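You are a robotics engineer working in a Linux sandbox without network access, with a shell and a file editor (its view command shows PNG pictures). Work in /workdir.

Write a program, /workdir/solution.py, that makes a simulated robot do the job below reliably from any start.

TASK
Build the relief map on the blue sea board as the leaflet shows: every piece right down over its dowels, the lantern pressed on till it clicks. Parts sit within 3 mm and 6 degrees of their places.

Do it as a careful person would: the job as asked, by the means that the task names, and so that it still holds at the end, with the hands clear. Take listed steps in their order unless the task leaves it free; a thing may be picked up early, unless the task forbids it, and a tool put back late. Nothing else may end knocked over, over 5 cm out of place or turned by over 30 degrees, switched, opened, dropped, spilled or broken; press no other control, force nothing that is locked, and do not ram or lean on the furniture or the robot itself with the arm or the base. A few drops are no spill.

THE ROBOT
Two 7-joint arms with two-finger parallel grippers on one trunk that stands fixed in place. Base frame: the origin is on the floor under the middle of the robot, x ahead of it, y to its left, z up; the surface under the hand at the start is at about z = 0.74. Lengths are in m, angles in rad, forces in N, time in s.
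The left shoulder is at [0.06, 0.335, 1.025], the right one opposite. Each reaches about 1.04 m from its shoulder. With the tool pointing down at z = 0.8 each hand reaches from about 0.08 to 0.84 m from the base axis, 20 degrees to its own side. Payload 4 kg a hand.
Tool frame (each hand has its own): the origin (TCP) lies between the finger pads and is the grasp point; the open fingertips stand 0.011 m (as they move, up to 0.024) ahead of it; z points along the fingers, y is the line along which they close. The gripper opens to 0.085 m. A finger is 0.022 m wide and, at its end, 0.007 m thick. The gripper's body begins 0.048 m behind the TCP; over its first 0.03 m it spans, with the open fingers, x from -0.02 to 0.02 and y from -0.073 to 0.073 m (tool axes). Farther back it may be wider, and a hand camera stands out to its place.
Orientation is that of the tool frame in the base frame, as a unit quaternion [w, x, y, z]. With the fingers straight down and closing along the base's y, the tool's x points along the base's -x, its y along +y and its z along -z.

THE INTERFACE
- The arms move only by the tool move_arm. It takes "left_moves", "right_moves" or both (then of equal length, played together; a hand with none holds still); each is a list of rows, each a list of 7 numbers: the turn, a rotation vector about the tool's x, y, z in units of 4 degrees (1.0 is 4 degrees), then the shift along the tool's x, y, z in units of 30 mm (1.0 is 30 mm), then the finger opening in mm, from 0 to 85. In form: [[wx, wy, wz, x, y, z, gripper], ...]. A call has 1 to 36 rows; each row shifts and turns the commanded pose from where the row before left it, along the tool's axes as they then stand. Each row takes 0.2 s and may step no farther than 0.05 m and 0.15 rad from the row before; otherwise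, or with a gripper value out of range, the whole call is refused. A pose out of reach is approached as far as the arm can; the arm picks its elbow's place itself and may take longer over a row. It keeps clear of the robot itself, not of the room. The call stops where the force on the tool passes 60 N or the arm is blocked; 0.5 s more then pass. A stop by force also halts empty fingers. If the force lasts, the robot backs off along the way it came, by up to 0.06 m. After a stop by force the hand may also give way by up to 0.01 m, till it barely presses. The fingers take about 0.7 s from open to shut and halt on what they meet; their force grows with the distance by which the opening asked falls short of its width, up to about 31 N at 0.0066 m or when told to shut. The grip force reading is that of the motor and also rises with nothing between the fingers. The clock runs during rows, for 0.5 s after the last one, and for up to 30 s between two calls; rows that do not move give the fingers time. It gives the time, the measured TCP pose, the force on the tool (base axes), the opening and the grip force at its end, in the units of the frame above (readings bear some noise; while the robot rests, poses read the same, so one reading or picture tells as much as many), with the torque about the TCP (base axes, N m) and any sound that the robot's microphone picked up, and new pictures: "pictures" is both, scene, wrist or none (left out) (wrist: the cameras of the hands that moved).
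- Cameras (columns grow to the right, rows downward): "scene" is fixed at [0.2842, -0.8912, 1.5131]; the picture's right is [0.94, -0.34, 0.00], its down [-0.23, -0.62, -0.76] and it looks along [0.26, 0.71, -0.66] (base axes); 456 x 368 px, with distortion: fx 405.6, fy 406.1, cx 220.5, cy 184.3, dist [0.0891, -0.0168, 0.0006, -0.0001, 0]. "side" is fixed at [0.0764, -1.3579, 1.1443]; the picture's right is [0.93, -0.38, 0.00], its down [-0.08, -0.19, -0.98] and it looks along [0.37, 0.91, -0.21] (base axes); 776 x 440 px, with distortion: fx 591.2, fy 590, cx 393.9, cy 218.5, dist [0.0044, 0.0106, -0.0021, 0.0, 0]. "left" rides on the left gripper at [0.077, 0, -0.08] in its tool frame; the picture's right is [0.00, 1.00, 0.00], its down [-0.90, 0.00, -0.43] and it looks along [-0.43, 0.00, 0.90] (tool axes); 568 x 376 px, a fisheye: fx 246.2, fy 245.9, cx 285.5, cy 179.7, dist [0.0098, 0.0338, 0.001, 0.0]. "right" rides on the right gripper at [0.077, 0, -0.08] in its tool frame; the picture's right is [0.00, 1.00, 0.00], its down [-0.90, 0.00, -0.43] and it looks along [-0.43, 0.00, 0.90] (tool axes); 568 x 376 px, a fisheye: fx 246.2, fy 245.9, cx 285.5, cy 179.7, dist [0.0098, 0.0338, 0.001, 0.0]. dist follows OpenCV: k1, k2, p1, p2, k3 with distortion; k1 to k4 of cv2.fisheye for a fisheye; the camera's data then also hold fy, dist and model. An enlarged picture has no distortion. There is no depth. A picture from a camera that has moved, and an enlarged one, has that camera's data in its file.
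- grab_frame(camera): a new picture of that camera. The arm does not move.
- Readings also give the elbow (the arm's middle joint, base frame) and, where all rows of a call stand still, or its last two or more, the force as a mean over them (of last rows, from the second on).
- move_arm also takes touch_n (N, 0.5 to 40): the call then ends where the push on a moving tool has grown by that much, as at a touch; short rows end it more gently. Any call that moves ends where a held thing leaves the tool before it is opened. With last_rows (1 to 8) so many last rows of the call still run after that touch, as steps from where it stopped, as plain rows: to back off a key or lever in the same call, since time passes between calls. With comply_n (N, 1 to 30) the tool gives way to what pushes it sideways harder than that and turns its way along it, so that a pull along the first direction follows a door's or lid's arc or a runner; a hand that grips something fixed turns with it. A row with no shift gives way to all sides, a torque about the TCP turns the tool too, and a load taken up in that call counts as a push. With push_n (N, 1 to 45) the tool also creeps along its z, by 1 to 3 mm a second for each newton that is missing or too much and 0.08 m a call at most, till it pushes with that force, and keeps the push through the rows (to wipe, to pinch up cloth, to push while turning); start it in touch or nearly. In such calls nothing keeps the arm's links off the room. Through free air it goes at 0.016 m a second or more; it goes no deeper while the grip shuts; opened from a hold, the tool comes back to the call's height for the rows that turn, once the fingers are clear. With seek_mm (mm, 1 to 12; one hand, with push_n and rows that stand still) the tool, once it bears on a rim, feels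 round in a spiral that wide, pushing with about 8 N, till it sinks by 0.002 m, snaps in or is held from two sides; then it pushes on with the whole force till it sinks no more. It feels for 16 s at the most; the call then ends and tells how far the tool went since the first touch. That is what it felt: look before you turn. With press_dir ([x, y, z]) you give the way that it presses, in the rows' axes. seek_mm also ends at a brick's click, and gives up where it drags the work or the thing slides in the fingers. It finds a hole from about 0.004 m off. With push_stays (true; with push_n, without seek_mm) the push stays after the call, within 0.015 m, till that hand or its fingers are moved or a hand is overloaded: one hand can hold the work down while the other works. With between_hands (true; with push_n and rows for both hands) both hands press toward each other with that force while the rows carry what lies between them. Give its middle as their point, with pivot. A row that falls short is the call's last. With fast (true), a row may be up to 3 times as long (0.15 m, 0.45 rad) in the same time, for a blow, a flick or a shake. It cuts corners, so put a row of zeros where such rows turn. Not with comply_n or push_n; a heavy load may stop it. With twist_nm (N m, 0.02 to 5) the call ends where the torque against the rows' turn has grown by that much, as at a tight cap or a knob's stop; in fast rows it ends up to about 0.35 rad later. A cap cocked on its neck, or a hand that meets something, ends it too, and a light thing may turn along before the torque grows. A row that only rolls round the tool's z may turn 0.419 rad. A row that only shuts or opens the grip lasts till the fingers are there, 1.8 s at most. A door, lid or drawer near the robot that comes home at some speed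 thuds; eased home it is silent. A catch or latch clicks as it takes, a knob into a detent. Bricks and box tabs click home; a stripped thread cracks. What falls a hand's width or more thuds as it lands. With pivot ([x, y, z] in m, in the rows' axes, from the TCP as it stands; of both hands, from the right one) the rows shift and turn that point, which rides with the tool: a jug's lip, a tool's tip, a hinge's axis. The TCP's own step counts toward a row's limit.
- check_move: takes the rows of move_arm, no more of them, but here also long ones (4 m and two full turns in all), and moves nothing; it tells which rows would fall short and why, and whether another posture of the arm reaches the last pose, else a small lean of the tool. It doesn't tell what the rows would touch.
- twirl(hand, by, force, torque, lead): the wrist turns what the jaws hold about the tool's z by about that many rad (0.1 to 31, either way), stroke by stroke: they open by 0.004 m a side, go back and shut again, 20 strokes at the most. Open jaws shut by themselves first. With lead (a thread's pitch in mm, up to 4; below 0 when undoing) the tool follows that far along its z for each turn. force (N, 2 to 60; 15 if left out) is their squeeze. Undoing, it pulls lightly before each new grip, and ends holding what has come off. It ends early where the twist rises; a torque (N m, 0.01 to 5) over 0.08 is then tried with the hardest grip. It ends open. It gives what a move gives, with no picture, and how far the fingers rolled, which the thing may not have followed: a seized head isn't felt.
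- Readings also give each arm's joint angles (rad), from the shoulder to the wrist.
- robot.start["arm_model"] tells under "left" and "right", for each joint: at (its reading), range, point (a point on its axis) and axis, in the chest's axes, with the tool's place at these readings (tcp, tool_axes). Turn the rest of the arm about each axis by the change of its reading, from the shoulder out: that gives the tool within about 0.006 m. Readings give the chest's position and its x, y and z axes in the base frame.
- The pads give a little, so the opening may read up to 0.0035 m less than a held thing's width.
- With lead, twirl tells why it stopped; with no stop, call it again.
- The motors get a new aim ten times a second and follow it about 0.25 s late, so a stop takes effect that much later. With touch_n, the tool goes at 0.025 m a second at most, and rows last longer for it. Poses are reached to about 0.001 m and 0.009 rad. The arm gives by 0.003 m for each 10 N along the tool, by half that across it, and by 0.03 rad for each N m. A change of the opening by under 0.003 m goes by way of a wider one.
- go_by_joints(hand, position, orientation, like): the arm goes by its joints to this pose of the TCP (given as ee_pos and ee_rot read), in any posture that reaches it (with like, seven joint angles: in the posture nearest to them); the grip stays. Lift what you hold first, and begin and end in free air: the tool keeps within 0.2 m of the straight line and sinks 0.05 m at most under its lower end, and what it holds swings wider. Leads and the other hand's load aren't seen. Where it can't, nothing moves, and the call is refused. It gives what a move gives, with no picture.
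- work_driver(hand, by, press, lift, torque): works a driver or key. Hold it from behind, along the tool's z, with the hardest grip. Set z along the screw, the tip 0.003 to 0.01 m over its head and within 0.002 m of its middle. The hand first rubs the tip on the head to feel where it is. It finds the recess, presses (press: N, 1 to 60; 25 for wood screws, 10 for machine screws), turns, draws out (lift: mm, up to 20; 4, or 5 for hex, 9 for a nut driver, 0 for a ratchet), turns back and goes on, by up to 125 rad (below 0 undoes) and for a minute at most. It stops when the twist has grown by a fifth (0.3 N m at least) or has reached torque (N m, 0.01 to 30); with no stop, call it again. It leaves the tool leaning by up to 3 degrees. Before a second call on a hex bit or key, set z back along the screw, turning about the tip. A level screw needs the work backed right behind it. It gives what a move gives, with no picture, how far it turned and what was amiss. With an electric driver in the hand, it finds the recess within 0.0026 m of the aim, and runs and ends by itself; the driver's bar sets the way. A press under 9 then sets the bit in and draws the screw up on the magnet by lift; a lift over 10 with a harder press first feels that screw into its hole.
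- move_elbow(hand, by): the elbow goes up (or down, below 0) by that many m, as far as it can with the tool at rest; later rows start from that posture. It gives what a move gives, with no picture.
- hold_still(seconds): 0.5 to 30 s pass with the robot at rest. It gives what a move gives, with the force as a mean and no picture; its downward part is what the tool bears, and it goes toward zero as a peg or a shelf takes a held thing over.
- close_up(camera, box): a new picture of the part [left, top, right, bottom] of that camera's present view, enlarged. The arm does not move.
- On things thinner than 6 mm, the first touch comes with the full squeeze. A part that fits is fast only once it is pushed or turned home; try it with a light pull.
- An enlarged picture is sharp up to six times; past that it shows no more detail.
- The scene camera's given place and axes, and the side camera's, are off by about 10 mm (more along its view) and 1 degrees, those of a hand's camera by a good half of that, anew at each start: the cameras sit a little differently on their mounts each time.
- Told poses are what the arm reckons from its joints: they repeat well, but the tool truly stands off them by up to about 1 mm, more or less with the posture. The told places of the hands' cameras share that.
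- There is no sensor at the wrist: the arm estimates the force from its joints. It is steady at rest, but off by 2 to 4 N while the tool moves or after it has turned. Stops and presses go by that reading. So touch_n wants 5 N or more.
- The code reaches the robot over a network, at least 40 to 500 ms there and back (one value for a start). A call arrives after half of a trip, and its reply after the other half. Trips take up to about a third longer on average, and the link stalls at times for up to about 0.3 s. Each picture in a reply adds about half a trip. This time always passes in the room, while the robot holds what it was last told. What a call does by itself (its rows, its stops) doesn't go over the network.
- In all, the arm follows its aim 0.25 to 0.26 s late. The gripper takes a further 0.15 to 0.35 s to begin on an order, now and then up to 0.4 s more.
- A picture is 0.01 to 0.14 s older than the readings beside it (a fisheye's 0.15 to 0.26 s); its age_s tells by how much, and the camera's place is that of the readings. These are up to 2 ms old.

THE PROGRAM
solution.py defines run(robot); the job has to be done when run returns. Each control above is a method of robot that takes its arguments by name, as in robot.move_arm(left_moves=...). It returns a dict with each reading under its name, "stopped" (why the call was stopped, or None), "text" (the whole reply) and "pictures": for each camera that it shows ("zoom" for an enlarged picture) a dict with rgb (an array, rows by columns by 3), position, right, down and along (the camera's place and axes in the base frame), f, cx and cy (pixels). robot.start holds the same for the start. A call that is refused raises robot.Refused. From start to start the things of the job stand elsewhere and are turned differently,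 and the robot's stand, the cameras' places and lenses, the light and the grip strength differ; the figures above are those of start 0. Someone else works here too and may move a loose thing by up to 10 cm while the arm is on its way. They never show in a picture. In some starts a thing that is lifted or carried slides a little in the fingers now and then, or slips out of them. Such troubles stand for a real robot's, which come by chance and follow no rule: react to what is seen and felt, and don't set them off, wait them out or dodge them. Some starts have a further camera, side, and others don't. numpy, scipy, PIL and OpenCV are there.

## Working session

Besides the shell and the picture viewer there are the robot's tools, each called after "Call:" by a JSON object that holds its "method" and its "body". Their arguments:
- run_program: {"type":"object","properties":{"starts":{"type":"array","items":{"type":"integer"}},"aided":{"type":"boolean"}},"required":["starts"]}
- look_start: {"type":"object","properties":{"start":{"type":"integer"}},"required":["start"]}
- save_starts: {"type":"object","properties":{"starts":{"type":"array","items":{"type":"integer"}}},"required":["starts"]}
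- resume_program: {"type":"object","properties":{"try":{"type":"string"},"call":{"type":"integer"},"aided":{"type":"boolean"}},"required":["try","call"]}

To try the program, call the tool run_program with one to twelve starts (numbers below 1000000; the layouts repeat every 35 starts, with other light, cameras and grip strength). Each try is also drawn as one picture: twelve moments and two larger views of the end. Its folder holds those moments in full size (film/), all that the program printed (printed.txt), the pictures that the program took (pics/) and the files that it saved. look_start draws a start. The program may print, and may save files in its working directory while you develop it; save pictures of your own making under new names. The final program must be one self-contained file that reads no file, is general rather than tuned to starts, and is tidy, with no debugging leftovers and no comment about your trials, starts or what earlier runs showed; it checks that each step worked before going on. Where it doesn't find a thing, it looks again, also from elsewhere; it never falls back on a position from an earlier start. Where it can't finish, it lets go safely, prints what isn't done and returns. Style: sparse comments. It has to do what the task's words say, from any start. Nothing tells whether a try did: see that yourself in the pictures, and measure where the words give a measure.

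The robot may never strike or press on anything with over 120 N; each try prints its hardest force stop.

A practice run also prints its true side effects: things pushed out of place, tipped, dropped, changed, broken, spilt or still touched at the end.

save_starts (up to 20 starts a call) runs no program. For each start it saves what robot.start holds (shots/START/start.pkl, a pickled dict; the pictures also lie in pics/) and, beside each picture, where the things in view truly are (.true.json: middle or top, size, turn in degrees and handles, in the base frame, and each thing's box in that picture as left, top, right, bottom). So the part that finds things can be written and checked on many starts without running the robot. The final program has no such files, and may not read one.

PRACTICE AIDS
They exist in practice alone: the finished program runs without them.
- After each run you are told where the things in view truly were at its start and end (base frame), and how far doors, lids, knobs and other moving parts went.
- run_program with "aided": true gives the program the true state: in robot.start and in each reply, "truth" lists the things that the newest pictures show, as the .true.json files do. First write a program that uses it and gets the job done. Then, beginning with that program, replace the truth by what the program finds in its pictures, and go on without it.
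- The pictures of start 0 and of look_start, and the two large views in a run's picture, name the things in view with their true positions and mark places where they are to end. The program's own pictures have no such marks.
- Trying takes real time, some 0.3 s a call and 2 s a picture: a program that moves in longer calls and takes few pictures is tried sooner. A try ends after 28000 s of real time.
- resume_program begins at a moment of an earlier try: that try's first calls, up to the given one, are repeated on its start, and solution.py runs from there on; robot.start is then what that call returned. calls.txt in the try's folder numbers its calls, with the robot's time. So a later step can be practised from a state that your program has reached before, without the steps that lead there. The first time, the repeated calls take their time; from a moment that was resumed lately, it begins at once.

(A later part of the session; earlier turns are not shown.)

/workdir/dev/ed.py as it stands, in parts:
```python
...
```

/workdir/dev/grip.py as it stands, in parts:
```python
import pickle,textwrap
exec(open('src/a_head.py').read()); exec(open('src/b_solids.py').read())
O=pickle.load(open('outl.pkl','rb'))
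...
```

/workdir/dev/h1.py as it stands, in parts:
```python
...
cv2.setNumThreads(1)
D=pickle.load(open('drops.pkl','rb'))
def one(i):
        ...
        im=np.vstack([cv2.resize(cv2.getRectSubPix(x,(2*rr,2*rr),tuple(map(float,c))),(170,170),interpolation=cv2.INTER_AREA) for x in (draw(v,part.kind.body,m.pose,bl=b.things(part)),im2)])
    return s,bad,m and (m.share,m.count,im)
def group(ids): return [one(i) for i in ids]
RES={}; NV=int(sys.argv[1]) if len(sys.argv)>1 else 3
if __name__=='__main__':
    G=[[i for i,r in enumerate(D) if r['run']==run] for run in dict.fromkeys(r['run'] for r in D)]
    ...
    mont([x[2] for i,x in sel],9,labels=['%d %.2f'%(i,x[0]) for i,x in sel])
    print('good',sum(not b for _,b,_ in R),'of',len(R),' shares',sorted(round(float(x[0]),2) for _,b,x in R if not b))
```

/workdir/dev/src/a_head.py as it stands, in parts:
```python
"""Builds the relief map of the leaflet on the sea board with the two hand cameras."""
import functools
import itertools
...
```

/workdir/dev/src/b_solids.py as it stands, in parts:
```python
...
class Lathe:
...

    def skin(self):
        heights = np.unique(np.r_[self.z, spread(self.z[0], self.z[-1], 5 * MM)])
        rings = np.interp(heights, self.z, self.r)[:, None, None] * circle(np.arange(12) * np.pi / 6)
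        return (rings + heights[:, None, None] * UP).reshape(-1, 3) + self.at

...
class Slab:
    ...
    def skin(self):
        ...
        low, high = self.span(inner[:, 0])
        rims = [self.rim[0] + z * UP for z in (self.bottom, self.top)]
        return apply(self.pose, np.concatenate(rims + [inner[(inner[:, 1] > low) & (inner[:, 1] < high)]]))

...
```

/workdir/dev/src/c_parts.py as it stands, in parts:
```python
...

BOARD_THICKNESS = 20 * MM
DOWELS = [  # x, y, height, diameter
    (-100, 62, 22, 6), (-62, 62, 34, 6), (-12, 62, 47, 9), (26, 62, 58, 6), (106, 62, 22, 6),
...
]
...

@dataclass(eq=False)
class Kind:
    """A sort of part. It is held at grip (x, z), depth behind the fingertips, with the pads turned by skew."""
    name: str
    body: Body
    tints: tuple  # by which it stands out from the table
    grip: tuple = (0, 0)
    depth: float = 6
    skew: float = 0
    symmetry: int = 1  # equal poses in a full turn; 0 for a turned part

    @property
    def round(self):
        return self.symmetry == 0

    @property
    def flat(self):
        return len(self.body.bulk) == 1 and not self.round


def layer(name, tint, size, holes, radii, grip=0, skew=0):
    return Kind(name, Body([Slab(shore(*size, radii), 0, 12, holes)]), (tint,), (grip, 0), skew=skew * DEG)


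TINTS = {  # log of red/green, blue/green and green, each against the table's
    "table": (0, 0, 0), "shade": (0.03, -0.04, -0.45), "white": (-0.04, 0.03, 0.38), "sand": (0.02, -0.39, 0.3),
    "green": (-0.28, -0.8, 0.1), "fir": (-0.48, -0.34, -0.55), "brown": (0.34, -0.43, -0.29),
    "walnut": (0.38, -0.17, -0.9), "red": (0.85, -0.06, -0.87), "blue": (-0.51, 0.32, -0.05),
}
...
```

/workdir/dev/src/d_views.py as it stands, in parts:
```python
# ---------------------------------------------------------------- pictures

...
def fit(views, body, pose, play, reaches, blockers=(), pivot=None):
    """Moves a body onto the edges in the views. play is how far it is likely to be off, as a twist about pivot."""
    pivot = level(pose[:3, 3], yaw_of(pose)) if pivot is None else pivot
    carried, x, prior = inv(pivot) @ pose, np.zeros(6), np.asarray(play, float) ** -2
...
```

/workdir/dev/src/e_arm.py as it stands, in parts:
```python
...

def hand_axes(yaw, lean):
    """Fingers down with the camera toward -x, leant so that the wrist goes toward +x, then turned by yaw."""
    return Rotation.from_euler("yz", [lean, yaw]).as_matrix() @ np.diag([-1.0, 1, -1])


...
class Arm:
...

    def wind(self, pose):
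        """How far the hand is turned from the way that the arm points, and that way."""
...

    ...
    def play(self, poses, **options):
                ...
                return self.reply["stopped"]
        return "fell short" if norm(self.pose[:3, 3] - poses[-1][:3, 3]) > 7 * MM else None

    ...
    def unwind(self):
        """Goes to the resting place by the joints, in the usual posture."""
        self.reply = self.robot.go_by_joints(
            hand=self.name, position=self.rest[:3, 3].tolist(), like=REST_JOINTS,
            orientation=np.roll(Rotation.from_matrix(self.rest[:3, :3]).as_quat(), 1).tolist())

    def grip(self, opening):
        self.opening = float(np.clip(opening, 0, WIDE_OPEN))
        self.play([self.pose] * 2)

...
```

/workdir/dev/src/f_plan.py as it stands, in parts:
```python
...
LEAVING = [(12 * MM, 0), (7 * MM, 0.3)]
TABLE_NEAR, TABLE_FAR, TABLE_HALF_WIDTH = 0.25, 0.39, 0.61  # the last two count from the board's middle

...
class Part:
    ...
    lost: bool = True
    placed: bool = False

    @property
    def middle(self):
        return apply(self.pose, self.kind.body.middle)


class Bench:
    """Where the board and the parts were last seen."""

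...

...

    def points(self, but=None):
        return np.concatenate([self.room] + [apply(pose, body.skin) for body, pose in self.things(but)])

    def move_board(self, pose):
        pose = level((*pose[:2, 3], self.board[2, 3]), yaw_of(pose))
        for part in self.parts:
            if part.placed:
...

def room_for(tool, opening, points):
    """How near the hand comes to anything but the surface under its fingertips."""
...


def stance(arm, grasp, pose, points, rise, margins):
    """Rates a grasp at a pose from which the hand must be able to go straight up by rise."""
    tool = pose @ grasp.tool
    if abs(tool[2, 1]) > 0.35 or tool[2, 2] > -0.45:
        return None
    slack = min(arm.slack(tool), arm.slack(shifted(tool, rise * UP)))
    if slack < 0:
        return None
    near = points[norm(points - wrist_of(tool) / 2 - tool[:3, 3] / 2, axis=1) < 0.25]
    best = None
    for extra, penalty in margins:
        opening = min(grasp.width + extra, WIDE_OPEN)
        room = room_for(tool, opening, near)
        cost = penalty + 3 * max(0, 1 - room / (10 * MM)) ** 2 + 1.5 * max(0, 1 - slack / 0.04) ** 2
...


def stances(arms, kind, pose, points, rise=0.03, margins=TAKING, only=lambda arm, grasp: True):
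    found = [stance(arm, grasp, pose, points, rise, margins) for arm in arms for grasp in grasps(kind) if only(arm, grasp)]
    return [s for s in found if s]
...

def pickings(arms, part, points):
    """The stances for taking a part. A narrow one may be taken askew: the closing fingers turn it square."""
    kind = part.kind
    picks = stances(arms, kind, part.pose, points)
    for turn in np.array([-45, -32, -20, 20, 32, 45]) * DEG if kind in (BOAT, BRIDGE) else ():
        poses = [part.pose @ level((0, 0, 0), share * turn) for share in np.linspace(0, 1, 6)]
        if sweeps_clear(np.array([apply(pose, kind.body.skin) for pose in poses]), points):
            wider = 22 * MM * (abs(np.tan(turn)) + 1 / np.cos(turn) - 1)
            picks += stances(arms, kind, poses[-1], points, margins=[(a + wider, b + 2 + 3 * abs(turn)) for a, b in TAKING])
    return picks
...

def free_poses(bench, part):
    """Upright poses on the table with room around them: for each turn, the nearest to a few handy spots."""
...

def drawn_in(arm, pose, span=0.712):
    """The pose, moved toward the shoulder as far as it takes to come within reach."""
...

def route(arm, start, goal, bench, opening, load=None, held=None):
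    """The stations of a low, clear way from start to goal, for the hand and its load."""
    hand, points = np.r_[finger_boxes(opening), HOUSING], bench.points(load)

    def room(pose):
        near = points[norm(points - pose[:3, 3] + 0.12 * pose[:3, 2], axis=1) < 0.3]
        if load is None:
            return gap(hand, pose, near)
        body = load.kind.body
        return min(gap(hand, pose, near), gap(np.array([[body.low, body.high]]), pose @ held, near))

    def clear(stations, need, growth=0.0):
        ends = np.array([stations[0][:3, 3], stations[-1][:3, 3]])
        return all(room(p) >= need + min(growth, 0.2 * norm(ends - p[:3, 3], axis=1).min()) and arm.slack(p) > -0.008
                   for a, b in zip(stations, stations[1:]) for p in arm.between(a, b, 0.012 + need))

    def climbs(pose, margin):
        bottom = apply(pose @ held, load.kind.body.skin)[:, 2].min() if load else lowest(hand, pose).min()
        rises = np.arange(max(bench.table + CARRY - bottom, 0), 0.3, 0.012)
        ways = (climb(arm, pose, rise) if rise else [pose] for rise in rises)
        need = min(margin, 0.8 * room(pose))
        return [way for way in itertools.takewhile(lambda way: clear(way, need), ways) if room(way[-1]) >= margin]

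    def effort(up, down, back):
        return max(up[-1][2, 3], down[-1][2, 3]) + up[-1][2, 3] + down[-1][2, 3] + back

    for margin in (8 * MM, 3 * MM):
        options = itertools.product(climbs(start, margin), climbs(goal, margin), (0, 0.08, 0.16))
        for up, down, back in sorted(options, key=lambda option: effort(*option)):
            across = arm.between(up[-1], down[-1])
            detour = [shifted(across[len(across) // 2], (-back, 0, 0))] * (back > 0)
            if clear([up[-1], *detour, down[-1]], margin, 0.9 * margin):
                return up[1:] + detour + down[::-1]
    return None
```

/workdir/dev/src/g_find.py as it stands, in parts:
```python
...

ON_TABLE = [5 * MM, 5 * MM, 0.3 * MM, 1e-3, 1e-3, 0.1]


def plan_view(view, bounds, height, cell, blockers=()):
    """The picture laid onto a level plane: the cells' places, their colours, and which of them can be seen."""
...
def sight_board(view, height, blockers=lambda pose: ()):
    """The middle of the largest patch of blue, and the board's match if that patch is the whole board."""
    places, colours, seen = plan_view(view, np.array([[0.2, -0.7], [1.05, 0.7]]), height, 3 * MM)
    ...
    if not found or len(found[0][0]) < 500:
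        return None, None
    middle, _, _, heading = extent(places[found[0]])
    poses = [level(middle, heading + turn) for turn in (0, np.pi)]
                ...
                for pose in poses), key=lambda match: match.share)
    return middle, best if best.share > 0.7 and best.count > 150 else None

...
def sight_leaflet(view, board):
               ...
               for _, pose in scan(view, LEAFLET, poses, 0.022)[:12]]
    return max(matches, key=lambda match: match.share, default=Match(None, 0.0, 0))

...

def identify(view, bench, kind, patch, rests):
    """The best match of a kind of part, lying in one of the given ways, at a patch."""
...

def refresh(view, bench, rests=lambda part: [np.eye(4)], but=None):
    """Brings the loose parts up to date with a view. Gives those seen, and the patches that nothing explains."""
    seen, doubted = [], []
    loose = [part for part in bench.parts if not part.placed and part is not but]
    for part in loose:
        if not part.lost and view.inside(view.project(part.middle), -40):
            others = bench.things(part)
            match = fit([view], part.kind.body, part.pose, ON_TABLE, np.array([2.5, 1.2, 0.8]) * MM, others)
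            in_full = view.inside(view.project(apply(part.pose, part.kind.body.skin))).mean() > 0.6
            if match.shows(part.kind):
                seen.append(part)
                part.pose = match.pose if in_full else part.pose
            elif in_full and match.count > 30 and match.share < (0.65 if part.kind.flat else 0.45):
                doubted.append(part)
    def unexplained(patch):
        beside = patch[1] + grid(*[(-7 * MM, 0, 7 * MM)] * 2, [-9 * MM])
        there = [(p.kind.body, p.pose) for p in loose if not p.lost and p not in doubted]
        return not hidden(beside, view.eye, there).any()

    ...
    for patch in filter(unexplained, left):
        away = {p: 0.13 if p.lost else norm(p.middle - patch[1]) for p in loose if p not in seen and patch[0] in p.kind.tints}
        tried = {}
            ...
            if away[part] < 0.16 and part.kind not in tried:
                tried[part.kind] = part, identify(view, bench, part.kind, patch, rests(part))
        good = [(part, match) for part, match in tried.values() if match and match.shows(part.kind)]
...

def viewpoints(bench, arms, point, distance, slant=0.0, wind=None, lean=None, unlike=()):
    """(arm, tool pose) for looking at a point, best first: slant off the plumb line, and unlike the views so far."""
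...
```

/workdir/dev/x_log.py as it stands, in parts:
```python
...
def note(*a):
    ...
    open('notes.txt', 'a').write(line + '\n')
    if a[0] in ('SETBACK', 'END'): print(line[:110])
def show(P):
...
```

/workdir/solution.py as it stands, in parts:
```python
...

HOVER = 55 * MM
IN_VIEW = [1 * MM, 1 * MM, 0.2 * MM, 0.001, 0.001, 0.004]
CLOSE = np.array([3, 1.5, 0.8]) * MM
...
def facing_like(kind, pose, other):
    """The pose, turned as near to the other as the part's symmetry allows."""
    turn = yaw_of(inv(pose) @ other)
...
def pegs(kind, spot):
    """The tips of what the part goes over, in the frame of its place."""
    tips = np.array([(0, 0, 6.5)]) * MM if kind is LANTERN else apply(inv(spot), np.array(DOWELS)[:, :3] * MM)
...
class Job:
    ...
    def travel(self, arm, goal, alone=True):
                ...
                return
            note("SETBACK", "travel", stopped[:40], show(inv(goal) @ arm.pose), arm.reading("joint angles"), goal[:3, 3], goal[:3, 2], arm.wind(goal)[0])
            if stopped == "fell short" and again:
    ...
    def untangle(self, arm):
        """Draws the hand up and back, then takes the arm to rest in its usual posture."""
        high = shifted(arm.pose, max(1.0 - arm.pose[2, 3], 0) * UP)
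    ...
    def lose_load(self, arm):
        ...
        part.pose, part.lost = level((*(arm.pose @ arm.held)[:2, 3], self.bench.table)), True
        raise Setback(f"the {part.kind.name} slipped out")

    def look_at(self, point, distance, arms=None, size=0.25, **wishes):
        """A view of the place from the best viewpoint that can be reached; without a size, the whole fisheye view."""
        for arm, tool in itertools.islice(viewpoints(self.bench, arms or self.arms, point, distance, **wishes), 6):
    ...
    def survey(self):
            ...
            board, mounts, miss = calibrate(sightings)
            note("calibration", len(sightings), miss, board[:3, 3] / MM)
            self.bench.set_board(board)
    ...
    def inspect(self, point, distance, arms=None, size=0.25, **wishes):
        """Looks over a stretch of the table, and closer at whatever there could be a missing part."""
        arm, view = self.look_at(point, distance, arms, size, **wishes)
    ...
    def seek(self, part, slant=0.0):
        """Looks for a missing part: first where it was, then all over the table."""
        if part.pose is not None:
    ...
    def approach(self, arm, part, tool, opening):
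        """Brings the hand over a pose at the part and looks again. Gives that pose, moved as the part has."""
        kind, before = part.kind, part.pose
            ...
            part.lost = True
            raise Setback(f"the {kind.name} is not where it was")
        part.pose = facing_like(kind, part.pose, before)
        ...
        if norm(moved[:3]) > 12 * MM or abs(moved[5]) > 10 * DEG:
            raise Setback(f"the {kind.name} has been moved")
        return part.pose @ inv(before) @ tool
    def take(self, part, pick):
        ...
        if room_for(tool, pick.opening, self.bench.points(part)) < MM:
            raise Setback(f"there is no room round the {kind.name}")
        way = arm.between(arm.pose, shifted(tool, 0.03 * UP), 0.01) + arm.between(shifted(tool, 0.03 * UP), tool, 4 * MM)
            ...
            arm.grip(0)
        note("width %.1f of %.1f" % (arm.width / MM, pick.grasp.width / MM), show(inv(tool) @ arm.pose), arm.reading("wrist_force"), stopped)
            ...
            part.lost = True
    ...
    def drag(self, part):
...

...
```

View /workdir/v/a.png

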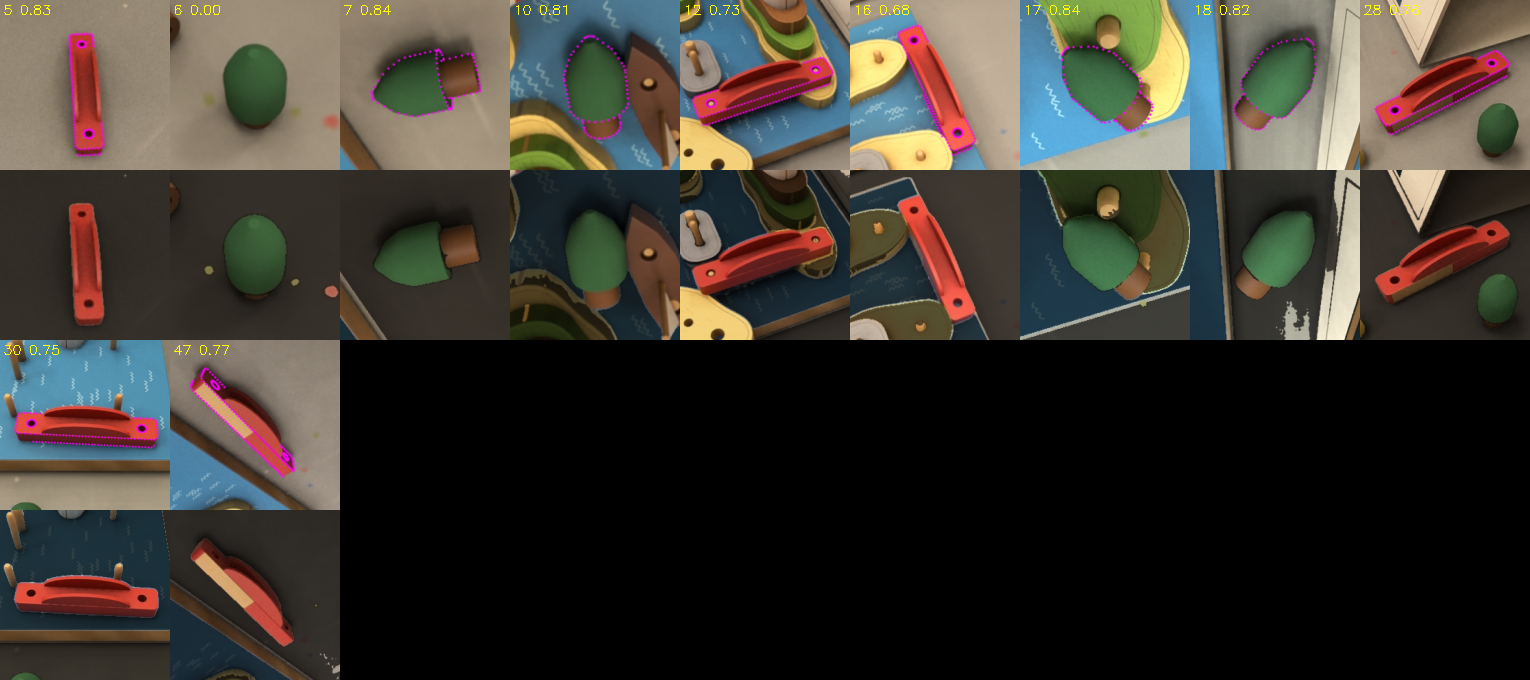

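```bash
cd /workdir/dev; python - <<'E'
from ed import sub
sub('src/b_solids.py',
('''    def skin(self):
        heights = np.unique(np.r_[self.z, spread(self.z[0], self.z[-1], 5 * MM)])
        rings = np.interp(heights, self.z, self.r)[:, None, None] * circle(np.arange(12) * np.pi / 6)
''','''    def skin(self, fineness=1):
        heights = np.unique(np.r_[self.z, spread(self.z[0], self.z[-1], 5 * MM / fineness)])
        rings = np.interp(heights, self.z, self.r)[:, None, None] * circle(np.arange(12 * fineness) * np.pi / 6 / fineness)
'''),
('''    def skin(self):
        inner = grid(''','''    def skin(self, fineness=1):
        inner = grid('''),
("for z in (self.bottom, self.top)]","for z in np.linspace(self.bottom, self.top, fineness + 1)]"))
sub('src/f_plan.py',
("    placed: bool = False\n","    placed: bool = False\n    fallen: bool = False  # it may lie otherwise than upright on the table\n    searches: int = 0\n"),
('''    def points(self, but=None):
        return np.concatenate([self.room] + [apply(pose, body.skin) for body, pose in self.things(but)])
''','''    def points(self, but=None):
        return np.concatenate([self.room] + [apply(pose, body.skin) for body, pose in self.things(but)])

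    def clutter(self, but=None):
        return Clutter(self.points(but), self.table)
'''),
('class Bench:','''@dataclass
class Clutter:
    points: np.ndarray
    table: float

    def near(self, tool):
        return Clutter(self.points[norm(self.points - wrist_of(tool) / 2 - tool[:3, 3] / 2, axis=1) < 0.25], self.table)

    def room(self, tool, opening):
        """How near the hand comes to anything but the surface under its fingertips."""
        fingers = finger_boxes(opening)
        tips = lowest(fingers, tool).min()
        if tips < self.table + 0.5 * MM or lowest(HOUSING, tool).min() < self.table + 8 * MM:
            return 0.0
        return min(gap(fingers, tool, self.points[self.points[:, 2] > tips - 1.5 * MM]), gap(HOUSING, tool, self.points) - 3 * MM)


class Bench:'''),
(('def room_for','def stance('),''),
('def stance(arm, grasp, pose, points, rise, margins):','def stance(arm, grasp, pose, clutter, rise, margins):'),
('''    if abs(tool[2, 1]) > 0.35 or tool[2, 2] > -0.45:
        return None
''',''),
('''    near = points[norm(points - wrist_of(tool) / 2 - tool[:3, 3] / 2, axis=1) < 0.25]
    best = None
''','''    near, best = clutter.near(tool), None
'''),
('room_for(tool, opening, near)','near.room(tool, opening)'),
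('def stances(arms, kind, pose, points,','def stances(arms, kind, pose, clutter,'),
('stance(arm, grasp, pose, points, rise, margins) for','stance(arm, grasp, pose, clutter, rise, margins) for'),
('def pickings(arms, part, points):','def pickings(arms, part, clutter):'),
('stances(arms, kind, part.pose, points)','stances(arms, kind, part.pose, clutter)'),
('for pose in poses]), points):','for pose in poses]), clutter.points):'),
('poses[-1], points, margins','poses[-1], clutter, margins'),
(('def free_poses','def drawn_in'),'''def free_spots(bench, clutter, outline, yaws, own=None):
    """Level poses on the table with room for the outline: for each turn, the nearest to a few handy spots."""
    cell, points = 5 * MM, clutter.points
    free = np.ones(np.ceil(np.diff(bench.bounds, axis=0)[0] / cell).astype(int) + 1, np.uint8)
    free[tuple(((points[bench.on_table(points), :2] - bench.bounds[0]) / cell).round().astype(int).T)] = 0
    free[[0, -1]] = free[:, [0, -1]] = 0
    distance = cv2.distanceTransform(free, cv2.DIST_L2, 5) * cell
    spots = grid(*(spread(a + 0.05, b - 0.05, 0.015) for a, b in bench.bounds.T), [bench.table])
    for yaw in yaws:
        turned = apply(level((0, 0, 0), yaw), outline[::1 + len(outline) // 100])
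        cells = ((spots[:, None, :2] + turned[:, :2] - bench.bounds[0]) / cell).round().astype(int)
        room = distance[tuple(np.clip(cells, 0, np.array(free.shape) - 1).T)].min(0)
        for spot in HANDY + ([] if own is None else [own[:2]]):
            price = norm(spots[:, :2] - spot, axis=1) + 4 * np.maximum(0.055 - room, 0) + 9 * (room < 0.018)
            if price.min() < 1:
                yield level(spots[price.argmin()], yaw)


def plans(bench, arms, part, goal, rise=0.03):
    """(cost, pick, put) for bringing the part to the goal, or else to a spot from which it can be brought there."""
    kind, clutter = part.kind, bench.clutter(part)
    puts = stances(arms, kind, goal, clutter, rise, LEAVING) if goal is not None else []
    picks = pickings(arms, part, clutter)
    found = pairings(kind, picks, puts)
    if picks and not (found and found[0][0] < 4.5):
        holds = {(s.arm, s.grasp.lean) for s in picks + puts}
        yaws = np.arange(1 if kind.round else 12 // kind.symmetry) * np.pi / 6
        for pose in free_spots(bench, clutter, kind.body.skin, yaws, None if goal is None else part.middle):
            there = stances(arms, kind, pose, clutter, only=lambda arm, grasp: (arm, grasp.lean) in holds)
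            first, second = pairings(kind, picks, there), pairings(kind, there, puts) if goal is not None else [(0,)]
            if first and second:
                cost, pick, put = first[0]
                found.append((cost + second[0][0] + 3 + norm(pose[:3, 3] - part.pose[:3, 3]), pick, put))
    return sorted(found, key=lambda plan: plan[0])


def drags(bench, arms, part):
    """(arm, tool pose, shift) for sliding a layer under the shut fingertips to where it can be taken."""
    kind, clutter = part.kind, bench.clutter(part)
    skin, found = apply(part.pose, kind.body.skin), []
    paths = [spread(0, length, 0.01)[:, None] * way for way in circle(np.arange(16) * np.pi / 8) for length in (0.03, 0.06, 0.1)]
    for path in paths:
        if bench.on_table(skin + path[-1], 0.03).all() and sweeps_clear(skin + path[:, None], clutter.points):
            there = shifted(part.pose, path[-1])
            cost = min([s.cost for s in stances(arms, kind, there, clutter)], default=20) + 8 * norm(path[-1])
            found.append((cost + 12 * min(norm(there[:2, 3] - arm.shoulder[:2]) for arm in arms), path))
    for _, path in sorted(found, key=lambda entry: entry[0]):
        options = []
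        for arm, yaw, lean in itertools.product(arms, np.arange(32) * np.pi / 16, LEANS[1:]):
            tool = frame(apply(part.pose, kind.body.high * UP), hand_axes(yaw, lean))
            tool = tool @ frame((11 * MM * np.sign(lean), 0, -fingertip(0)))
            slack = min(arm.slack(shifted(tool, shift)) for shift in (0 * UP, 0.03 * UP, path[-1]))
            if slack > 0:
                options.append((abs(lean) + 1.5 * max(0, 1 - slack / 0.04) ** 2, arm, tool))
        for _, arm, tool in sorted(options, key=lambda entry: entry[0]):
            if all(clutter.room(shifted(tool, shift), 0) > 6 * MM for shift in path):
                yield arm, tool, path[-1]
                break


'''),
('TABLE_NEAR, TABLE_FAR','HANDY = [(0.4, 0), (0.5, 0.36), (0.5, -0.32)]  # spots that are easy to reach\nTABLE_NEAR, TABLE_FAR'))
sub('src/e_arm.py',
('''def hand_axes(yaw, lean):
    """Fingers down with the camera toward -x, leant so that the wrist goes toward +x, then turned by yaw."""
    return Rotation.from_euler("yz", [lean, yaw])''','''def hand_axes(yaw, lean, roll=0.0):
    """Fingers down with the camera toward -x, leant so that the wrist goes toward +x, rolled, then turned by yaw."""
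    return Rotation.from_euler("yxz", [lean, roll, yaw])'''))
sub('src/c_parts.py',
('''        return len(self.body.bulk) == 1 and not self.round
''','''        return len(self.body.bulk) == 1 and not self.round

    @property
    def axis(self):
        return UP if self.round else circle(np.array(self.skew))

    @property
    def steady(self):
        """The tilt from which it surely falls back upright."""
        return (12 if self.round else 66 if self.flat else 36) * DEG
'''))
E
cat > src/f_right.py <<'E'
# ---------------------------------------------------------------- righting a fallen part

PAD = 11 * MM  # half a pad's width
SINKS = np.arange(-6, 13, 3) * MM
TIPPINGS = np.array([hand_axes(0, lean, roll) for lean, roll in grid(np.arange(-70, 76, 5), np.arange(-60, 61, 10)) * DEG
                     if np.cos(lean) * np.cos(roll) > 0.25])


def pinches(part):
    """(cost, grasp) for the ways in which the pads get a hold on a part, however it lies."""
    kind, main = part.kind, part.kind.body.bulk[0]
    points = apply(part.pose, np.concatenate([solid.skin(3) for solid in kind.body.bulk]))
    core, axis = apply(part.pose, (main.low + main.high) / 2), part.pose[:3, :3] @ kind.axis
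    reach = min(0.36 * kind.body.size @ abs(kind.axis), 0.06)
    for turn, lean, roll in grid(np.arange(24) * 15 * DEG, LEANS, np.arange(-2, 3) * 15 * DEG):
        axes = hand_axes(np.arctan2(axis[1], axis[0]) + turn, lean, roll)
        endwise = abs(axes[:, 1] @ axis)
        for station in [0] if endwise > 0.96 else spread(-reach, reach, max(reach / 4, 5 * MM)) if endwise < 0.3 else []:
            tips = core + station * axis + SINKS[:, None] * UP + 5 * MM * axes[:, 2]
            near = points[abs((points - tips[3]) @ axes[:, 0]) < PAD + 9 * MM]
            x, y, z = np.moveaxis((near - tips[:, None]) @ axes, 2, 0)
            between = (abs(x) < PAD) & (z < 8 * MM)
            inset = np.minimum(np.minimum(PAD - abs(x), -z), z + 30 * MM)
            ends = [np.where(between, side * y, -1).max(1, initial=-1) for side in (-1, 1)]
            touches = [between & (side * y > end[:, None] - 0.7 * MM) & (inset > 0) for side, end in zip((-1, 1), ends)]
            hold = np.min([(inset * touch).max(1, initial=0) for touch in touches], 0)
            for k in np.flatnonzero((hold > MM) & (ends[0] + ends[1] < 76 * MM)):
                width = ends[0][k] + ends[1][k]
                spans = [[np.percentile(c[k, touch[k]], [0, 100]) for touch in touches] for c in (x, z)]
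                skew = np.hypot(*(max(a[0] - b[1], b[0] - a[1], 0) for a, b in spans)) / max(width, MM)
                if skew < 0.5 and width > 8 * MM:
                    origin = tips[k] + axes @ [0, (ends[1][k] - ends[0][k]) / 2, -fingertip(width)]
                    cost = 4 * max(1 - hold[k] / (7 * MM), 0) ** 2 + (skew / 0.25) ** 2 + (station / 0.045) ** 2
                    cost += roll ** 2 + 0.3 * lean ** 2 + 8 * min(endwise, 0.3) ** 2
                    yield cost, Grasp(turn, lean, inv(part.pose) @ frame(origin, axes), width)


def landings(kind, grasp, count=1):
    """(cost, pose) at which a held part can be let go over the origin: to come upright if it can, or else to lie flat."""
    held, body = inv(grasp.tool), kind.body
    up = held[:3, 2] if kind.round or abs(held[2, 2]) > 0.2 else np.array([0, 0, -1.0])
    tippings = np.r_[TIPPINGS, [hand_axes(0, np.arctan2(up[0], -up[2]), np.arcsin(up[1]))]]
    ups = tippings[:, 2]
    heights = apply(held, body.skin[::1 + len(body.skin) // 200]) @ ups.T
    hand = np.r_[finger_boxes(grasp.width + 14 * MM) + [0, 0, 0], HOUSING]
    under = (hand[None] * (ups * [1, 0, 1] - abs(ups) * [0, 1, 0])[:, None, None]).min(2).sum(2)
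    bottom = np.minimum(heights.min(0), (under - np.repeat([2.5 * MM, 10 * MM], [4, len(HOUSING)])).min(1))
    tilt = np.arccos(np.clip(ups @ held[:3, 2], -1, 1))
    fall, middle = heights.min(0) - bottom, ups @ apply(held, body.middle) - heights.min(0)
    costs = np.where(tilt < kind.steady, 2 * (tilt / kind.steady) ** 2, 12 + (middle - middle.min()) / (2 * MM))
    costs += fall / ((3 if kind.round else 7) * MM) + 1.5 * (1 + ups[:, 2]) ** 2 + 99 * (ups[:, 2] > -0.25)
    poses = [frame((0, 0, -bottom[k]), tippings[k]) @ held for k in np.argsort(costs)[:count]]
    return [(cost, shifted(pose, -apply(pose, body.middle) * [1, 1, 0])) for cost, pose in zip(np.sort(costs), poses)]


def toppled(kind, pose):
    """Where a part that is let go at this pose comes to rest upright, if it does."""
    if tilt_of(pose) >= kind.steady:
        return pose
    skin = apply(pose, kind.body.skin)
    foot = skin[skin[:, 2].argmin()]
    rest = frame(foot) @ twist(np.r_[0, 0, 0, unit(np.cross(pose[:3, 2], UP)) * tilt_of(pose)]) @ frame(-foot) @ pose
    return level((*rest[:2, 3], 0), yaw_of(rest))


def set_downs(bench, arm, part, grasp, count=1):
    """(cost, stance) for setting a held part down on the table, best first."""
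    kind, clutter, found = part.kind, bench.clutter(part), []
    for cost, pose in landings(kind, grasp, count):
        upright = tilt_of(pose) < kind.steady
        outline = np.concatenate([apply(p, kind.body.skin) for p in (pose, toppled(kind, pose))])
        if not upright:
            outline = np.r_[outline[::4], spread(0, 0.12, 0.01)[:, None] * (pose[:3, :3] @ kind.axis)]
        for spot in free_spots(bench, clutter, outline, np.arange(16) * np.pi / 8, part.middle):
            put = stance(arm, grasp, spot @ pose, clutter, 0.03, [(14 * MM, 0)])
            if put and arm.slack(put.tool @ frame(-0.05 * UP)) > 0:
                homeward = unit((arm.shoulder - spot[:3, 3])[:2]) @ (put.pose[:3, :3] @ kind.axis)[:2]
                awkward = 0 if upright else 4 * abs(homeward - 0.75) + 3 * (norm(spot[:3, 3] - part.middle) < 0.04)
                far = min(norm(spot[:2, 3] - handy) for handy in HANDY)
                found.append((cost + put.cost + awkward + 10 * far + 2 * norm(spot[:3, 3] - part.middle), put))
    return sorted(found, key=lambda entry: entry[0])


def backing(tool):
    """The way up that keeps to the plane of the pads."""
    return unit(UP - tool[2, 1] * tool[:3, 1])


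def rescues(bench, arms, part):
    """(cost, pick, put) for taking a part however it lies and setting it down better, best first."""
    kind, clutter, things = part.kind, bench.clutter(part), bench.things(part)
    own, found, tried = Clutter(apply(part.pose, kind.body.skin), -1), [], []
    ranked = [(cost + landings(kind, grasp)[0][0], cost, grasp) for cost, grasp in pinches(part)]
    for estimate, cost, grasp in sorted(ranked, key=lambda entry: entry[0]):
        if found and (estimate + 1 > min(plan[0] for plan in found) or len(found) > 7):
            break
        for arm in arms:
            pick = stance(arm, grasp, part.pose, clutter, 0.03, TAKING)
            if not pick or tried.count((arm, grasp.turn, grasp.lean)) > 1 or own.room(pick.tool, pick.opening) < 1.5 * MM:
                continue
            tips = grid(spread(-PAD, PAD, PAD), np.array([-1, 1]) * (pick.opening / 2 + 4 * MM), [fingertip(grasp.width)])
            if any(body.contains(apply(inv(pose), apply(pick.tool, tips) - 1.5 * MM * UP)).any() for body, pose in things):
                continue
            if all(clutter.room(shifted(pick.tool, s * backing(pick.tool)), pick.opening) > 1.5 * MM for s in (0.012, 0.03)):
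                tried.append((arm, grasp.turn, grasp.lean))
                found += [(cost + pick.cost + price, pick, put) for price, put in set_downs(bench, arm, part, grasp)[:1]]
    return sorted(found, key=lambda plan: plan[0])
E
python - <<'E'
from ed import sub
sub('h1.py',("return s,bad,m and (m.share,m.count,im)","return s,bad,m and (m.share,m.count,im,m.pose)"),("    print('good'","    pickle.dump([x and not b and x[3] for s,b,x in R],open('poses.pkl','wb')) if 0 else pickle.dump([None if b else x[3] for s,b,x in R],open('poses.pkl','wb'))\n    print('good'"))
E
python build.py; export OMP_NUM_THREADS=1 OPENBLAS_NUM_THREADS=1; python h1.py 2 | cut -c1-40
cat > p1.py <<'E'
from r1 import *
from multiprocessing import Pool
cv2.setNumThreads(1)
D=pickle.load(open('drops.pkl','rb')); P=pickle.load(open('poses.pkl','rb'))
def ang(tool): return 'lean %.0f roll %.0f'%(np.arctan2(tool[2,0],-tool[2,2])/DEG,np.arcsin(tool[2,1])/DEG)
def one(i):
    r=D[i]
    if P[i] is None: return ''
    b=bench(r['views'][0]); part=b.parts[r['i']]; part.pose=P[i]; part.lost=False; arms=arms_for(int(r['run'].split('start')[1]))
    for j,q in enumerate(D[:i]):
        if q['run']==r['run'] and P[j] is not None and q['i']!=r['i']: b.parts[q['i']].pose=P[j]; b.parts[q['i']].lost=False
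    s='%d %s %.0f: '%(i,part.kind.name,tilt_of(part.pose)/DEG)
    if tilt_of(part.pose)<4*DEG: return ''
    for k in range(3):
        t=time.time(); R=rescues(b,arms,part)
        if not R: return s+'NONE'
        c,pick,put=R[0]; low=apply(put.pose,part.kind.body.skin)[:,2].min()-b.table
        s+='[%.1f %s pick %s w%.0f put %s tilt %.0f fall %.0f %.0fs] '%(c,pick.arm.name[0],ang(pick.tool),pick.grasp.width/MM,ang(put.tool),tilt_of(put.pose)/DEG,low/MM,time.time()-t)
        if tilt_of(put.pose)<part.kind.steady: break
        part.pose=shifted(put.pose,-low*UP)
    return s.replace('lean ','').replace(' roll ','/')
if __name__=='__main__':
    for s in Pool(2).map(one,[int(a) for a in sys.argv[1:]] or range(len(D)),1):
        if s: print(s)
E
time python p1.py
```

```text
1720 lines
6 tree sus []/1 share 0.00 n 0 err 428.9
good 55 of 56  shares [0.68, 0.73, 0.75,
0 tree 91: [1.9 l pick -30/15 w25 put 60/0 tilt 1 fall 0 10s] 
4 snow 46: [1.3 r pick -0/30 w35 put 25/-0 tilt 8 fall 0 5s] 
7 tree 91: [1.2 r pick 40/15 w25 put -45/0 tilt 6 fall 0 10s] 
8 lighthouse 123: [4.3 l pick 60/-15 w26 put -55/0 tilt 11 fall 0 7s] 
9 snow 22: [1.3 l pick -0/30 w35 put 5/20 tilt 19 fall 0 7s] 
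10 tree 91: [5.1 l pick -15/0 w25 put 65/-0 tilt 11 fall 0 15s] 
11 tree 90: [3.2 r pick -15/0 w25 put 70/-0 tilt 5 fall 2 10s] 
14 tree 92: [3.0 l pick 60/15 w25 put -32/-0 tilt 0 fall 0 10s] 
17 tree 90: [1.9 l pick -30/0 w25 put 60/-0 tilt 0 fall 0 10s] 
18 tree 91: [6.5 l pick -15/15 w25 put 70/-0 tilt 6 fall 2 9s] 
20 tree 92: [1.0 l pick -30/-0 w25 put 60/0 tilt 2 fall 0 8s] 
22 tower 4: [1.3 l pick 10/-0 w27 put 14/-0 tilt 0 fall 0 12s] 
23 lighthouse 88: [4.2 r pick 50/15 w26 put -38/0 tilt 0 fall 0 9s] 
34 short beach 20: [2.5 l pick 10/0 w55 put -10/10 tilt 16 fall -0 7s] 
38 middle beach 7: [1.5 l pick -15/-15 w53 put -15/-10 tilt 4 fall 0 5s] 
39 short hill 180: [5.5 r pick 60/0 w32 put -55/-0 tilt 65 fall 3 8s] 
40 middle beach 6: [1.2 l pick -0/0 w52 put 5/0 tilt 2 fall 0 6s] 
42 snow 5: [2.2 l pick 10/-0 w34 put 11/-5 tilt 0 fall 0 8s] 
43 tree 90: [1.1 l pick -30/0 w25 put 60/0 tilt 0 fall 0 10s] 
44 long hill 179: [19.7 r pick 30/-0 w33 put 30/-0 tilt 179 fall 0 15s] [7.1 r pick 50/-0 w41 put -65/-0 tilt 65 fall 15 6s] 
45 short hill 16: [1.6 r pick 20/-0 w34 put -0/-10 tilt 10 fall 0 7s] 
46 middle beach 8: [1.0 l pick -0/15 w53 put -10/0 tilt 10 fall 0 4s] 
47 bridge 90: [3.6 l pick 40/0 w23 put -10/60 tilt 30 fall 2 5s] 
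48 short grass 179: [7.2 l pick 50/0 w41 put -65/0 tilt 65 fall 15 7s] 
49 snow 13: [1.5 l pick 0/-0 w34 put 10/0 tilt 5 fall 0 7s] 
50 short hill 179: [8.5 r pick 50/0 w32 put -65/0 tilt 66 fall 24 8s] 
52 short hill 179: [11.6 r pick 60/-0 w64 put -55/-20 tilt 66 fall 27 12s] 
53 long beach 39: [4.2 l pick -30/-30 w55 put -25/10 tilt 4 fall -0 6s] 
54 rock 24: [1.5 l pick 0/15 w36 put 5/-0 tilt 9 fall 0 8s] 
55 long grass 46: [2.9 l pick -30/15 w50 put -35/-20 tilt 18 fall 0 3s] 
real	2m8.773s
user	4m11.343s
sys	0m0.659s
```

```bash
cd /workdir/dev; python - <<'E'
from ed import sub
sub('src/f_plan.py',
("    searches: int = 0\n",""),
(('def route',None),'''def route(arm, start, goal, bench, opening, load=None, held=None):
    """The stations of a low, clear way from start to goal, for the hand and its load."""
    hand, points = np.r_[finger_boxes(opening), HOUSING], bench.points(load)
    bounds = np.array([[load.kind.body.low, load.kind.body.high]]) if load else None

    def bottom(pose):
        return min(lowest(hand, pose).min(), apply(pose @ held, load.kind.body.skin)[:, 2].min() if load else np.inf)

    def room(pose, above=0.0):
        near = points[(norm(points - pose[:3, 3] + 0.12 * pose[:3, 2], axis=1) < 0.3) & (points[:, 2] > above)]
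        return min(gap(hand, pose, near), gap(bounds, pose @ held, near) if load else np.inf)

    def passes(stations, fits):
        return all(arm.slack(p) > -0.008 and fits(p) for a, b in zip(stations, stations[1:]) for p in arm.between(a, b, 0.018))

    def climbs(pose, margin):
        floor = bottom(pose) + 3 * MM
        need = min(margin, 0.8 * room(pose, floor))
        ways = (climb(arm, pose, rise) if rise else [pose] for rise in np.arange(max(bench.table + CARRY - floor, 0), 0.3, 0.012))
        ways = itertools.takewhile(lambda way: passes(way, lambda p: room(p, floor) >= need), ways)
        return [way for way in ways if room(way[-1]) >= margin]

    def effort(up, down, back):
        return max(up[-1][2, 3], down[-1][2, 3]) + up[-1][2, 3] + down[-1][2, 3] + back

    def fits(pose):
        inland = min(norm(end[-1][:3, 3] - pose[:3, 3]) for end in (up, down))
        return room(pose) >= margin + min(0.9 * margin, 0.2 * inland) and bottom(pose) > bench.table + 0.025

    for margin in (8 * MM, 3 * MM):
        options = itertools.product(climbs(start, margin), climbs(goal, margin), (0, 0.08, 0.16))
        for up, down, back in sorted(options, key=lambda option: effort(*option)):
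            across = arm.between(up[-1], down[-1])
            detour = [shifted(across[len(across) // 2], (-back, 0, 0))] * (back > 0)
            if passes([up[-1], *detour, down[-1]], fits):
                return up[1:] + detour + down[::-1]
    return None


def lead_in(arm, tool):
    """Where the hand hovers before it comes down to the tool pose, and a station on the way there."""
    back = unit(UP - tool[2, 1] * tool[:3, 1])
    return drawn_in(arm, shifted(tool, HOVER * back)), shifted(tool, 0.03 * back)


def workable(bench, part, pick, put, rise):
    """Whether there is a clear way down to the pick, and from there to over the put."""
    arm, clutter, (hover, near) = pick.arm, bench.clutter(part), lead_in(pick.arm, pick.tool)
    way = [hover] + arm.between(hover, near, 0.01) + arm.between(near, pick.tool, 0.01)
    return (all(clutter.room(pose, pick.opening) > MM for pose in way)
            and route(arm, pick.tool, shifted(put.tool, rise * UP), bench, pick.grasp.width, part, inv(pick.grasp.tool)) is not None)
'''),
('CARRY = ','HOVER = 55 * MM\nCARRY = '))
sub('src/f_right.py',
("    up = held[:3, 2] if kind.round or abs(held[2, 2]) > 0.2 else np.array([0, 0, -1.0])\n","    up = held[:3, 2]\n"),
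("def landings(kind, grasp, count=1):","def landings(kind, grasp):"),
(" + [0, 0, 0], HOUSING",", HOUSING"),
('''    poses = [frame((0, 0, -bottom[k]), tippings[k]) @ held for k in np.argsort(costs)[:count]]
    return [(cost, shifted(pose, -apply(pose, body.middle) * [1, 1, 0])) for cost, pose in zip(np.sort(costs), poses)]
''','''    for k in dict.fromkeys([costs.argmin(), (costs + 9 * ups[:, 2]).argmin(), (costs + 30 * ups[:, 2]).argmin()]):
        pose = frame((0, 0, -bottom[k]), tippings[k]) @ held
        yield costs[k], shifted(pose, -apply(pose, body.middle) * [1, 1, 0])
'''),
('def set_downs(bench, arm, part, grasp, count=1):','''def way_out(kind, put):
    """The pose to which the open hand draws back, out from under a part that tips over."""
    return shifted(put.tool @ frame(-(0.04 + 0.7 * kind.body.size[0] * np.sin(tilt_of(put.pose)) * kind.flat) * UP), 5 * MM * UP)


def set_downs(bench, arm, part, grasp):'''),
('in landings(kind, grasp, count):','in landings(kind, grasp):'),
('arm.slack(put.tool @ frame(-0.05 * UP)) > 0:','arm.slack(way_out(kind, put)) > 0 and clutter.room(way_out(kind, put), put.opening) > 5 * MM:'),
('''2 * norm(spot[:3, 3] - part.middle), put))
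''','''2 * norm(spot[:3, 3] - part.middle), put))
        if found:
            break
'''),
(('def backing','def rescues'),''),
('landings(kind, grasp)[0][0]','next(landings(kind, grasp))[0]'),
(('            if all(clutter.room(shifted(pick.tool','    return sorted(found, key=lambda plan'),'''            tried.append((arm, grasp.turn, grasp.lean))
            found += [(cost + pick.cost + price, pick, put) for price, put in set_downs(bench, arm, part, grasp)[:1]
                      if workable(bench, part, pick, put, 0.02)]
'''),
('len(found) > 7):','len(found) > 5) or len(tried) > 60:'))
sub('src/g_find.py',
('''            match = fit([view], part.kind.body, part.pose, ON_TABLE, np.array([2.5, 1.2, 0.8]) * MM, others)
''','''            play = ASKEW if part.fallen else ON_TABLE
            match = fit([view], part.kind.body, part.pose, play, np.array([2.5, 1.2, 0.8]) * MM, others, frame(part.middle))
'''),
('            if match.shows(part.kind):\n                seen.append(part)','            if match.shows(part.kind) or part.fallen and match.share > 0.68 and match.count >= 20:\n                seen.append(part)'),
('match.share < (0.65 if part.kind.flat else 0.45)','match.share < (0.65 if part.kind.flat and not part.fallen else 0.45)'),
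('for p in loose if p not in seen and patch[0] in p.kind.tints}','for p in loose\n                if p not in seen and not p.fallen and patch[0] in p.kind.tints}'),
('identify(view, bench, part.kind, patch, rests(part))','identify(view, bench, part.kind, patch)'),
('def refresh(view, bench, rests=lambda part: [np.eye(4)], but=None):','def refresh(view, bench):'),
(' if not part.placed and part is not but]',' if not part.placed]'),
('''        if not part.lost and view.inside(view.project(part.middle), -40):''','''        if not part.lost and view.inside(view.project(part.middle), -40):'''),
(('def identify','def refresh'),'''def identify(view, bench, kind, patch):
    """The best match of a kind of part, upright on the table, at a patch."""
    _, middle, length, heading = patch
    body, sight, plain = kind.body, (middle - view.eye) / (view.eye[2] - middle[2]), "shade" in kind.tints
    smear = body.size[2] * norm(sight[:2])
    if length > 1.25 * body.size[0] + smear + 0.012 or not plain and length < 0.4 * body.size[0]:
        return None
    whole = not plain and length > 0.8 * body.size[0] > 2 * smear
    if kind.round:
        turns = [0]
    elif whole:
        turns = [heading + flip + off * DEG for flip in (0, np.pi)[:3 - kind.symmetry] for off in (-6, -3, 0, 3, 6)]
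    else:
        turns = spread(0, 2 * np.pi / kind.symmetry, min(0.008 / body.size[0], 0.2))[:-1]
    above = middle + sight * (middle[2] - bench.table - body.middle[2])
    poses = [level((*above[:2], bench.table), turn) @ frame(-body.middle * [1, 1, 0]) for turn in turns]
    ranked = scan(view, body, poses, 0.006 + 0.5 * smear + (0 if whole else 0.5 * max(body.size[0] - length, 0)))
    flipped = [entry for entry in ranked if entry[1][:3, 0] @ ranked[0][1][:3, 0] < 0]
    matches = [fit([view], body, pose, ON_TABLE, np.array([3, 1.5, 1]) * MM, bench.things(loose=False))
               for score, pose in ranked[:1] + flipped[:1] if score > 0.25]
    return max(matches, key=lambda match: match.share, default=None)


'''),
('1e-3, 1e-3, 0.1]\n\n','1e-3, 1e-3, 0.1]\nASKEW = [3 * MM, 3 * MM, 0.5 * MM, 0.01, 0.01, 0.05]\n\n'),
('def viewpoints','''def sight_pinched(view, kind, guess):
    """Where a part is that may have turned any way as the pads closed on it."""
    play, reaches = [3 * MM, 1.5 * MM, 3 * MM, 0.12, 0.12, 0.12], np.array([5, 3, 1.5, 0.8]) * MM
    pads = view.tool @ frame(15 * MM * UP)
    starts = [pads @ twist(np.r_[0, 0, 0, turn]) @ inv(pads) @ guess for turn in np.r_[np.zeros((1, 3)), np.eye(3), -np.eye(3)] * 0.25]
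    matches = [fit([view], kind.body, start, play, reaches, pivot=pads) for start in starts]
    best = max(matches, key=lambda match: match.share + 0.08 * (match is matches[0]))
    return best if best.share > 0.7 and best.count >= 20 else Match(guess, 0.0, 0)


def viewpoints'''))
sub('src/d_views.py',('    pivot = level(pose[:3, 3], yaw_of(pose)) if pivot is None else pivot','    pivot = level(pose[:3, 3], yaw_of(pose)) if pivot is None else pivot'))
E
cat > src/h_job.py <<'E'
# ---------------------------------------------------------------- the job

IN_VIEW = [1 * MM, 1 * MM, 0.2 * MM, 0.001, 0.001, 0.004]
CLOSE = np.array([3, 1.5, 0.8]) * MM
ATTEMPTS = 16


def around(point, size):
    return point + grid(*[(-size, 0, size)] * 2, [0])


def facing_like(kind, pose, other):
    """The pose, turned as near to the other as the part's symmetry allows."""
    turn = yaw_of(inv(pose) @ other)
    return pose @ level((0, 0, 0), turn if kind.round else turn - wrap(turn * kind.symmetry) / kind.symmetry)


def sits(kind, pose, goal, depth):
    off = untwist(inv(facing_like(kind, goal, pose)) @ pose)
    return norm(off[:2]) < 2.5 * MM and abs(off[2]) < depth and norm(off[3:]) < 5 * DEG


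def pegs(kind, spot):
    """The tips of what the part goes over, in the frame of its place."""
    tips = np.array([(0, 0, 6.5)]) * MM if kind is LANTERN else apply(inv(spot), np.array(DOWELS)[:, :3] * MM)
    return tips[kind.body.contains(tips * [1, 1, 0] + MM * UP)]


def downward(arm):
    return [float(v) for v in -arm.pose[2, :3]]


class Job:
    def __init__(self, robot):
        self.robot = robot
        self.arms = [Arm(robot, name) for name in HANDS]
        self.bench = None
        self.done = {}  # the part in each place of the leaflet's list
        self.failures = 0  # at the present place
        self.rng = np.random.default_rng(0)

    # -- moving about

    def park(self, arm):
        if norm(arm.pose[:3, 3] - arm.rest[:3, 3]) > 0.02:
            try:
                self.travel(arm, arm.rest, alone=False)
            except Setback:
                self.untangle(arm)

    def travel(self, arm, goal, alone=True):
        if alone:
            self.park(next(other for other in self.arms if other is not arm))
        for again in (True, False):
            stations = route(arm, arm.pose, goal, self.bench, max(arm.width, arm.opening), arm.load, arm.held)
            if stations is None and not again:
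                raise Setback("there is no clear way")
            stopped = arm.go(*stations) if stations else "fell short"
            self.check_load(arm)
            if not stopped:
                return
            note("SETBACK", "travel", stations is None, stopped[:40], show(inv(goal) @ arm.pose), arm.reading("joint angles"), goal[:3, 3], goal[:3, 2], arm.wind(goal)[0])
            if stopped != "fell short" or not again:
                raise Setback(f"the {arm.name} arm was stopped on its way")
            self.untangle(arm)

    def untangle(self, arm):
        """Draws the hand up and back, then takes the arm to rest in its usual posture."""
        high = shifted(arm.pose, max(1.0 - arm.pose[2, 3], 0) * UP)
        arm.go(*climb(arm, arm.pose, 0.06)[1:], drawn_in(arm, shifted(high, (min(0.55 - high[0, 3], 0), 0, 0))))
        self.check_load(arm)
        arm.unwind()
        self.check_load(arm)

    def check_load(self, arm):
        if arm.load and arm.width < min(arm.gripped - 6 * MM, 8 * MM):
            note("SETBACK", "DROP", arm.load.kind.name, arm.pose[:3, 3], arm.reply["t"], "thud" in arm.reply["text"])
            part, arm.load = arm.load, None
            part.pose, part.lost, part.fallen = arm.pose @ arm.held, True, True
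            arm.go(*climb(arm, arm.pose, 0.05)[1:])
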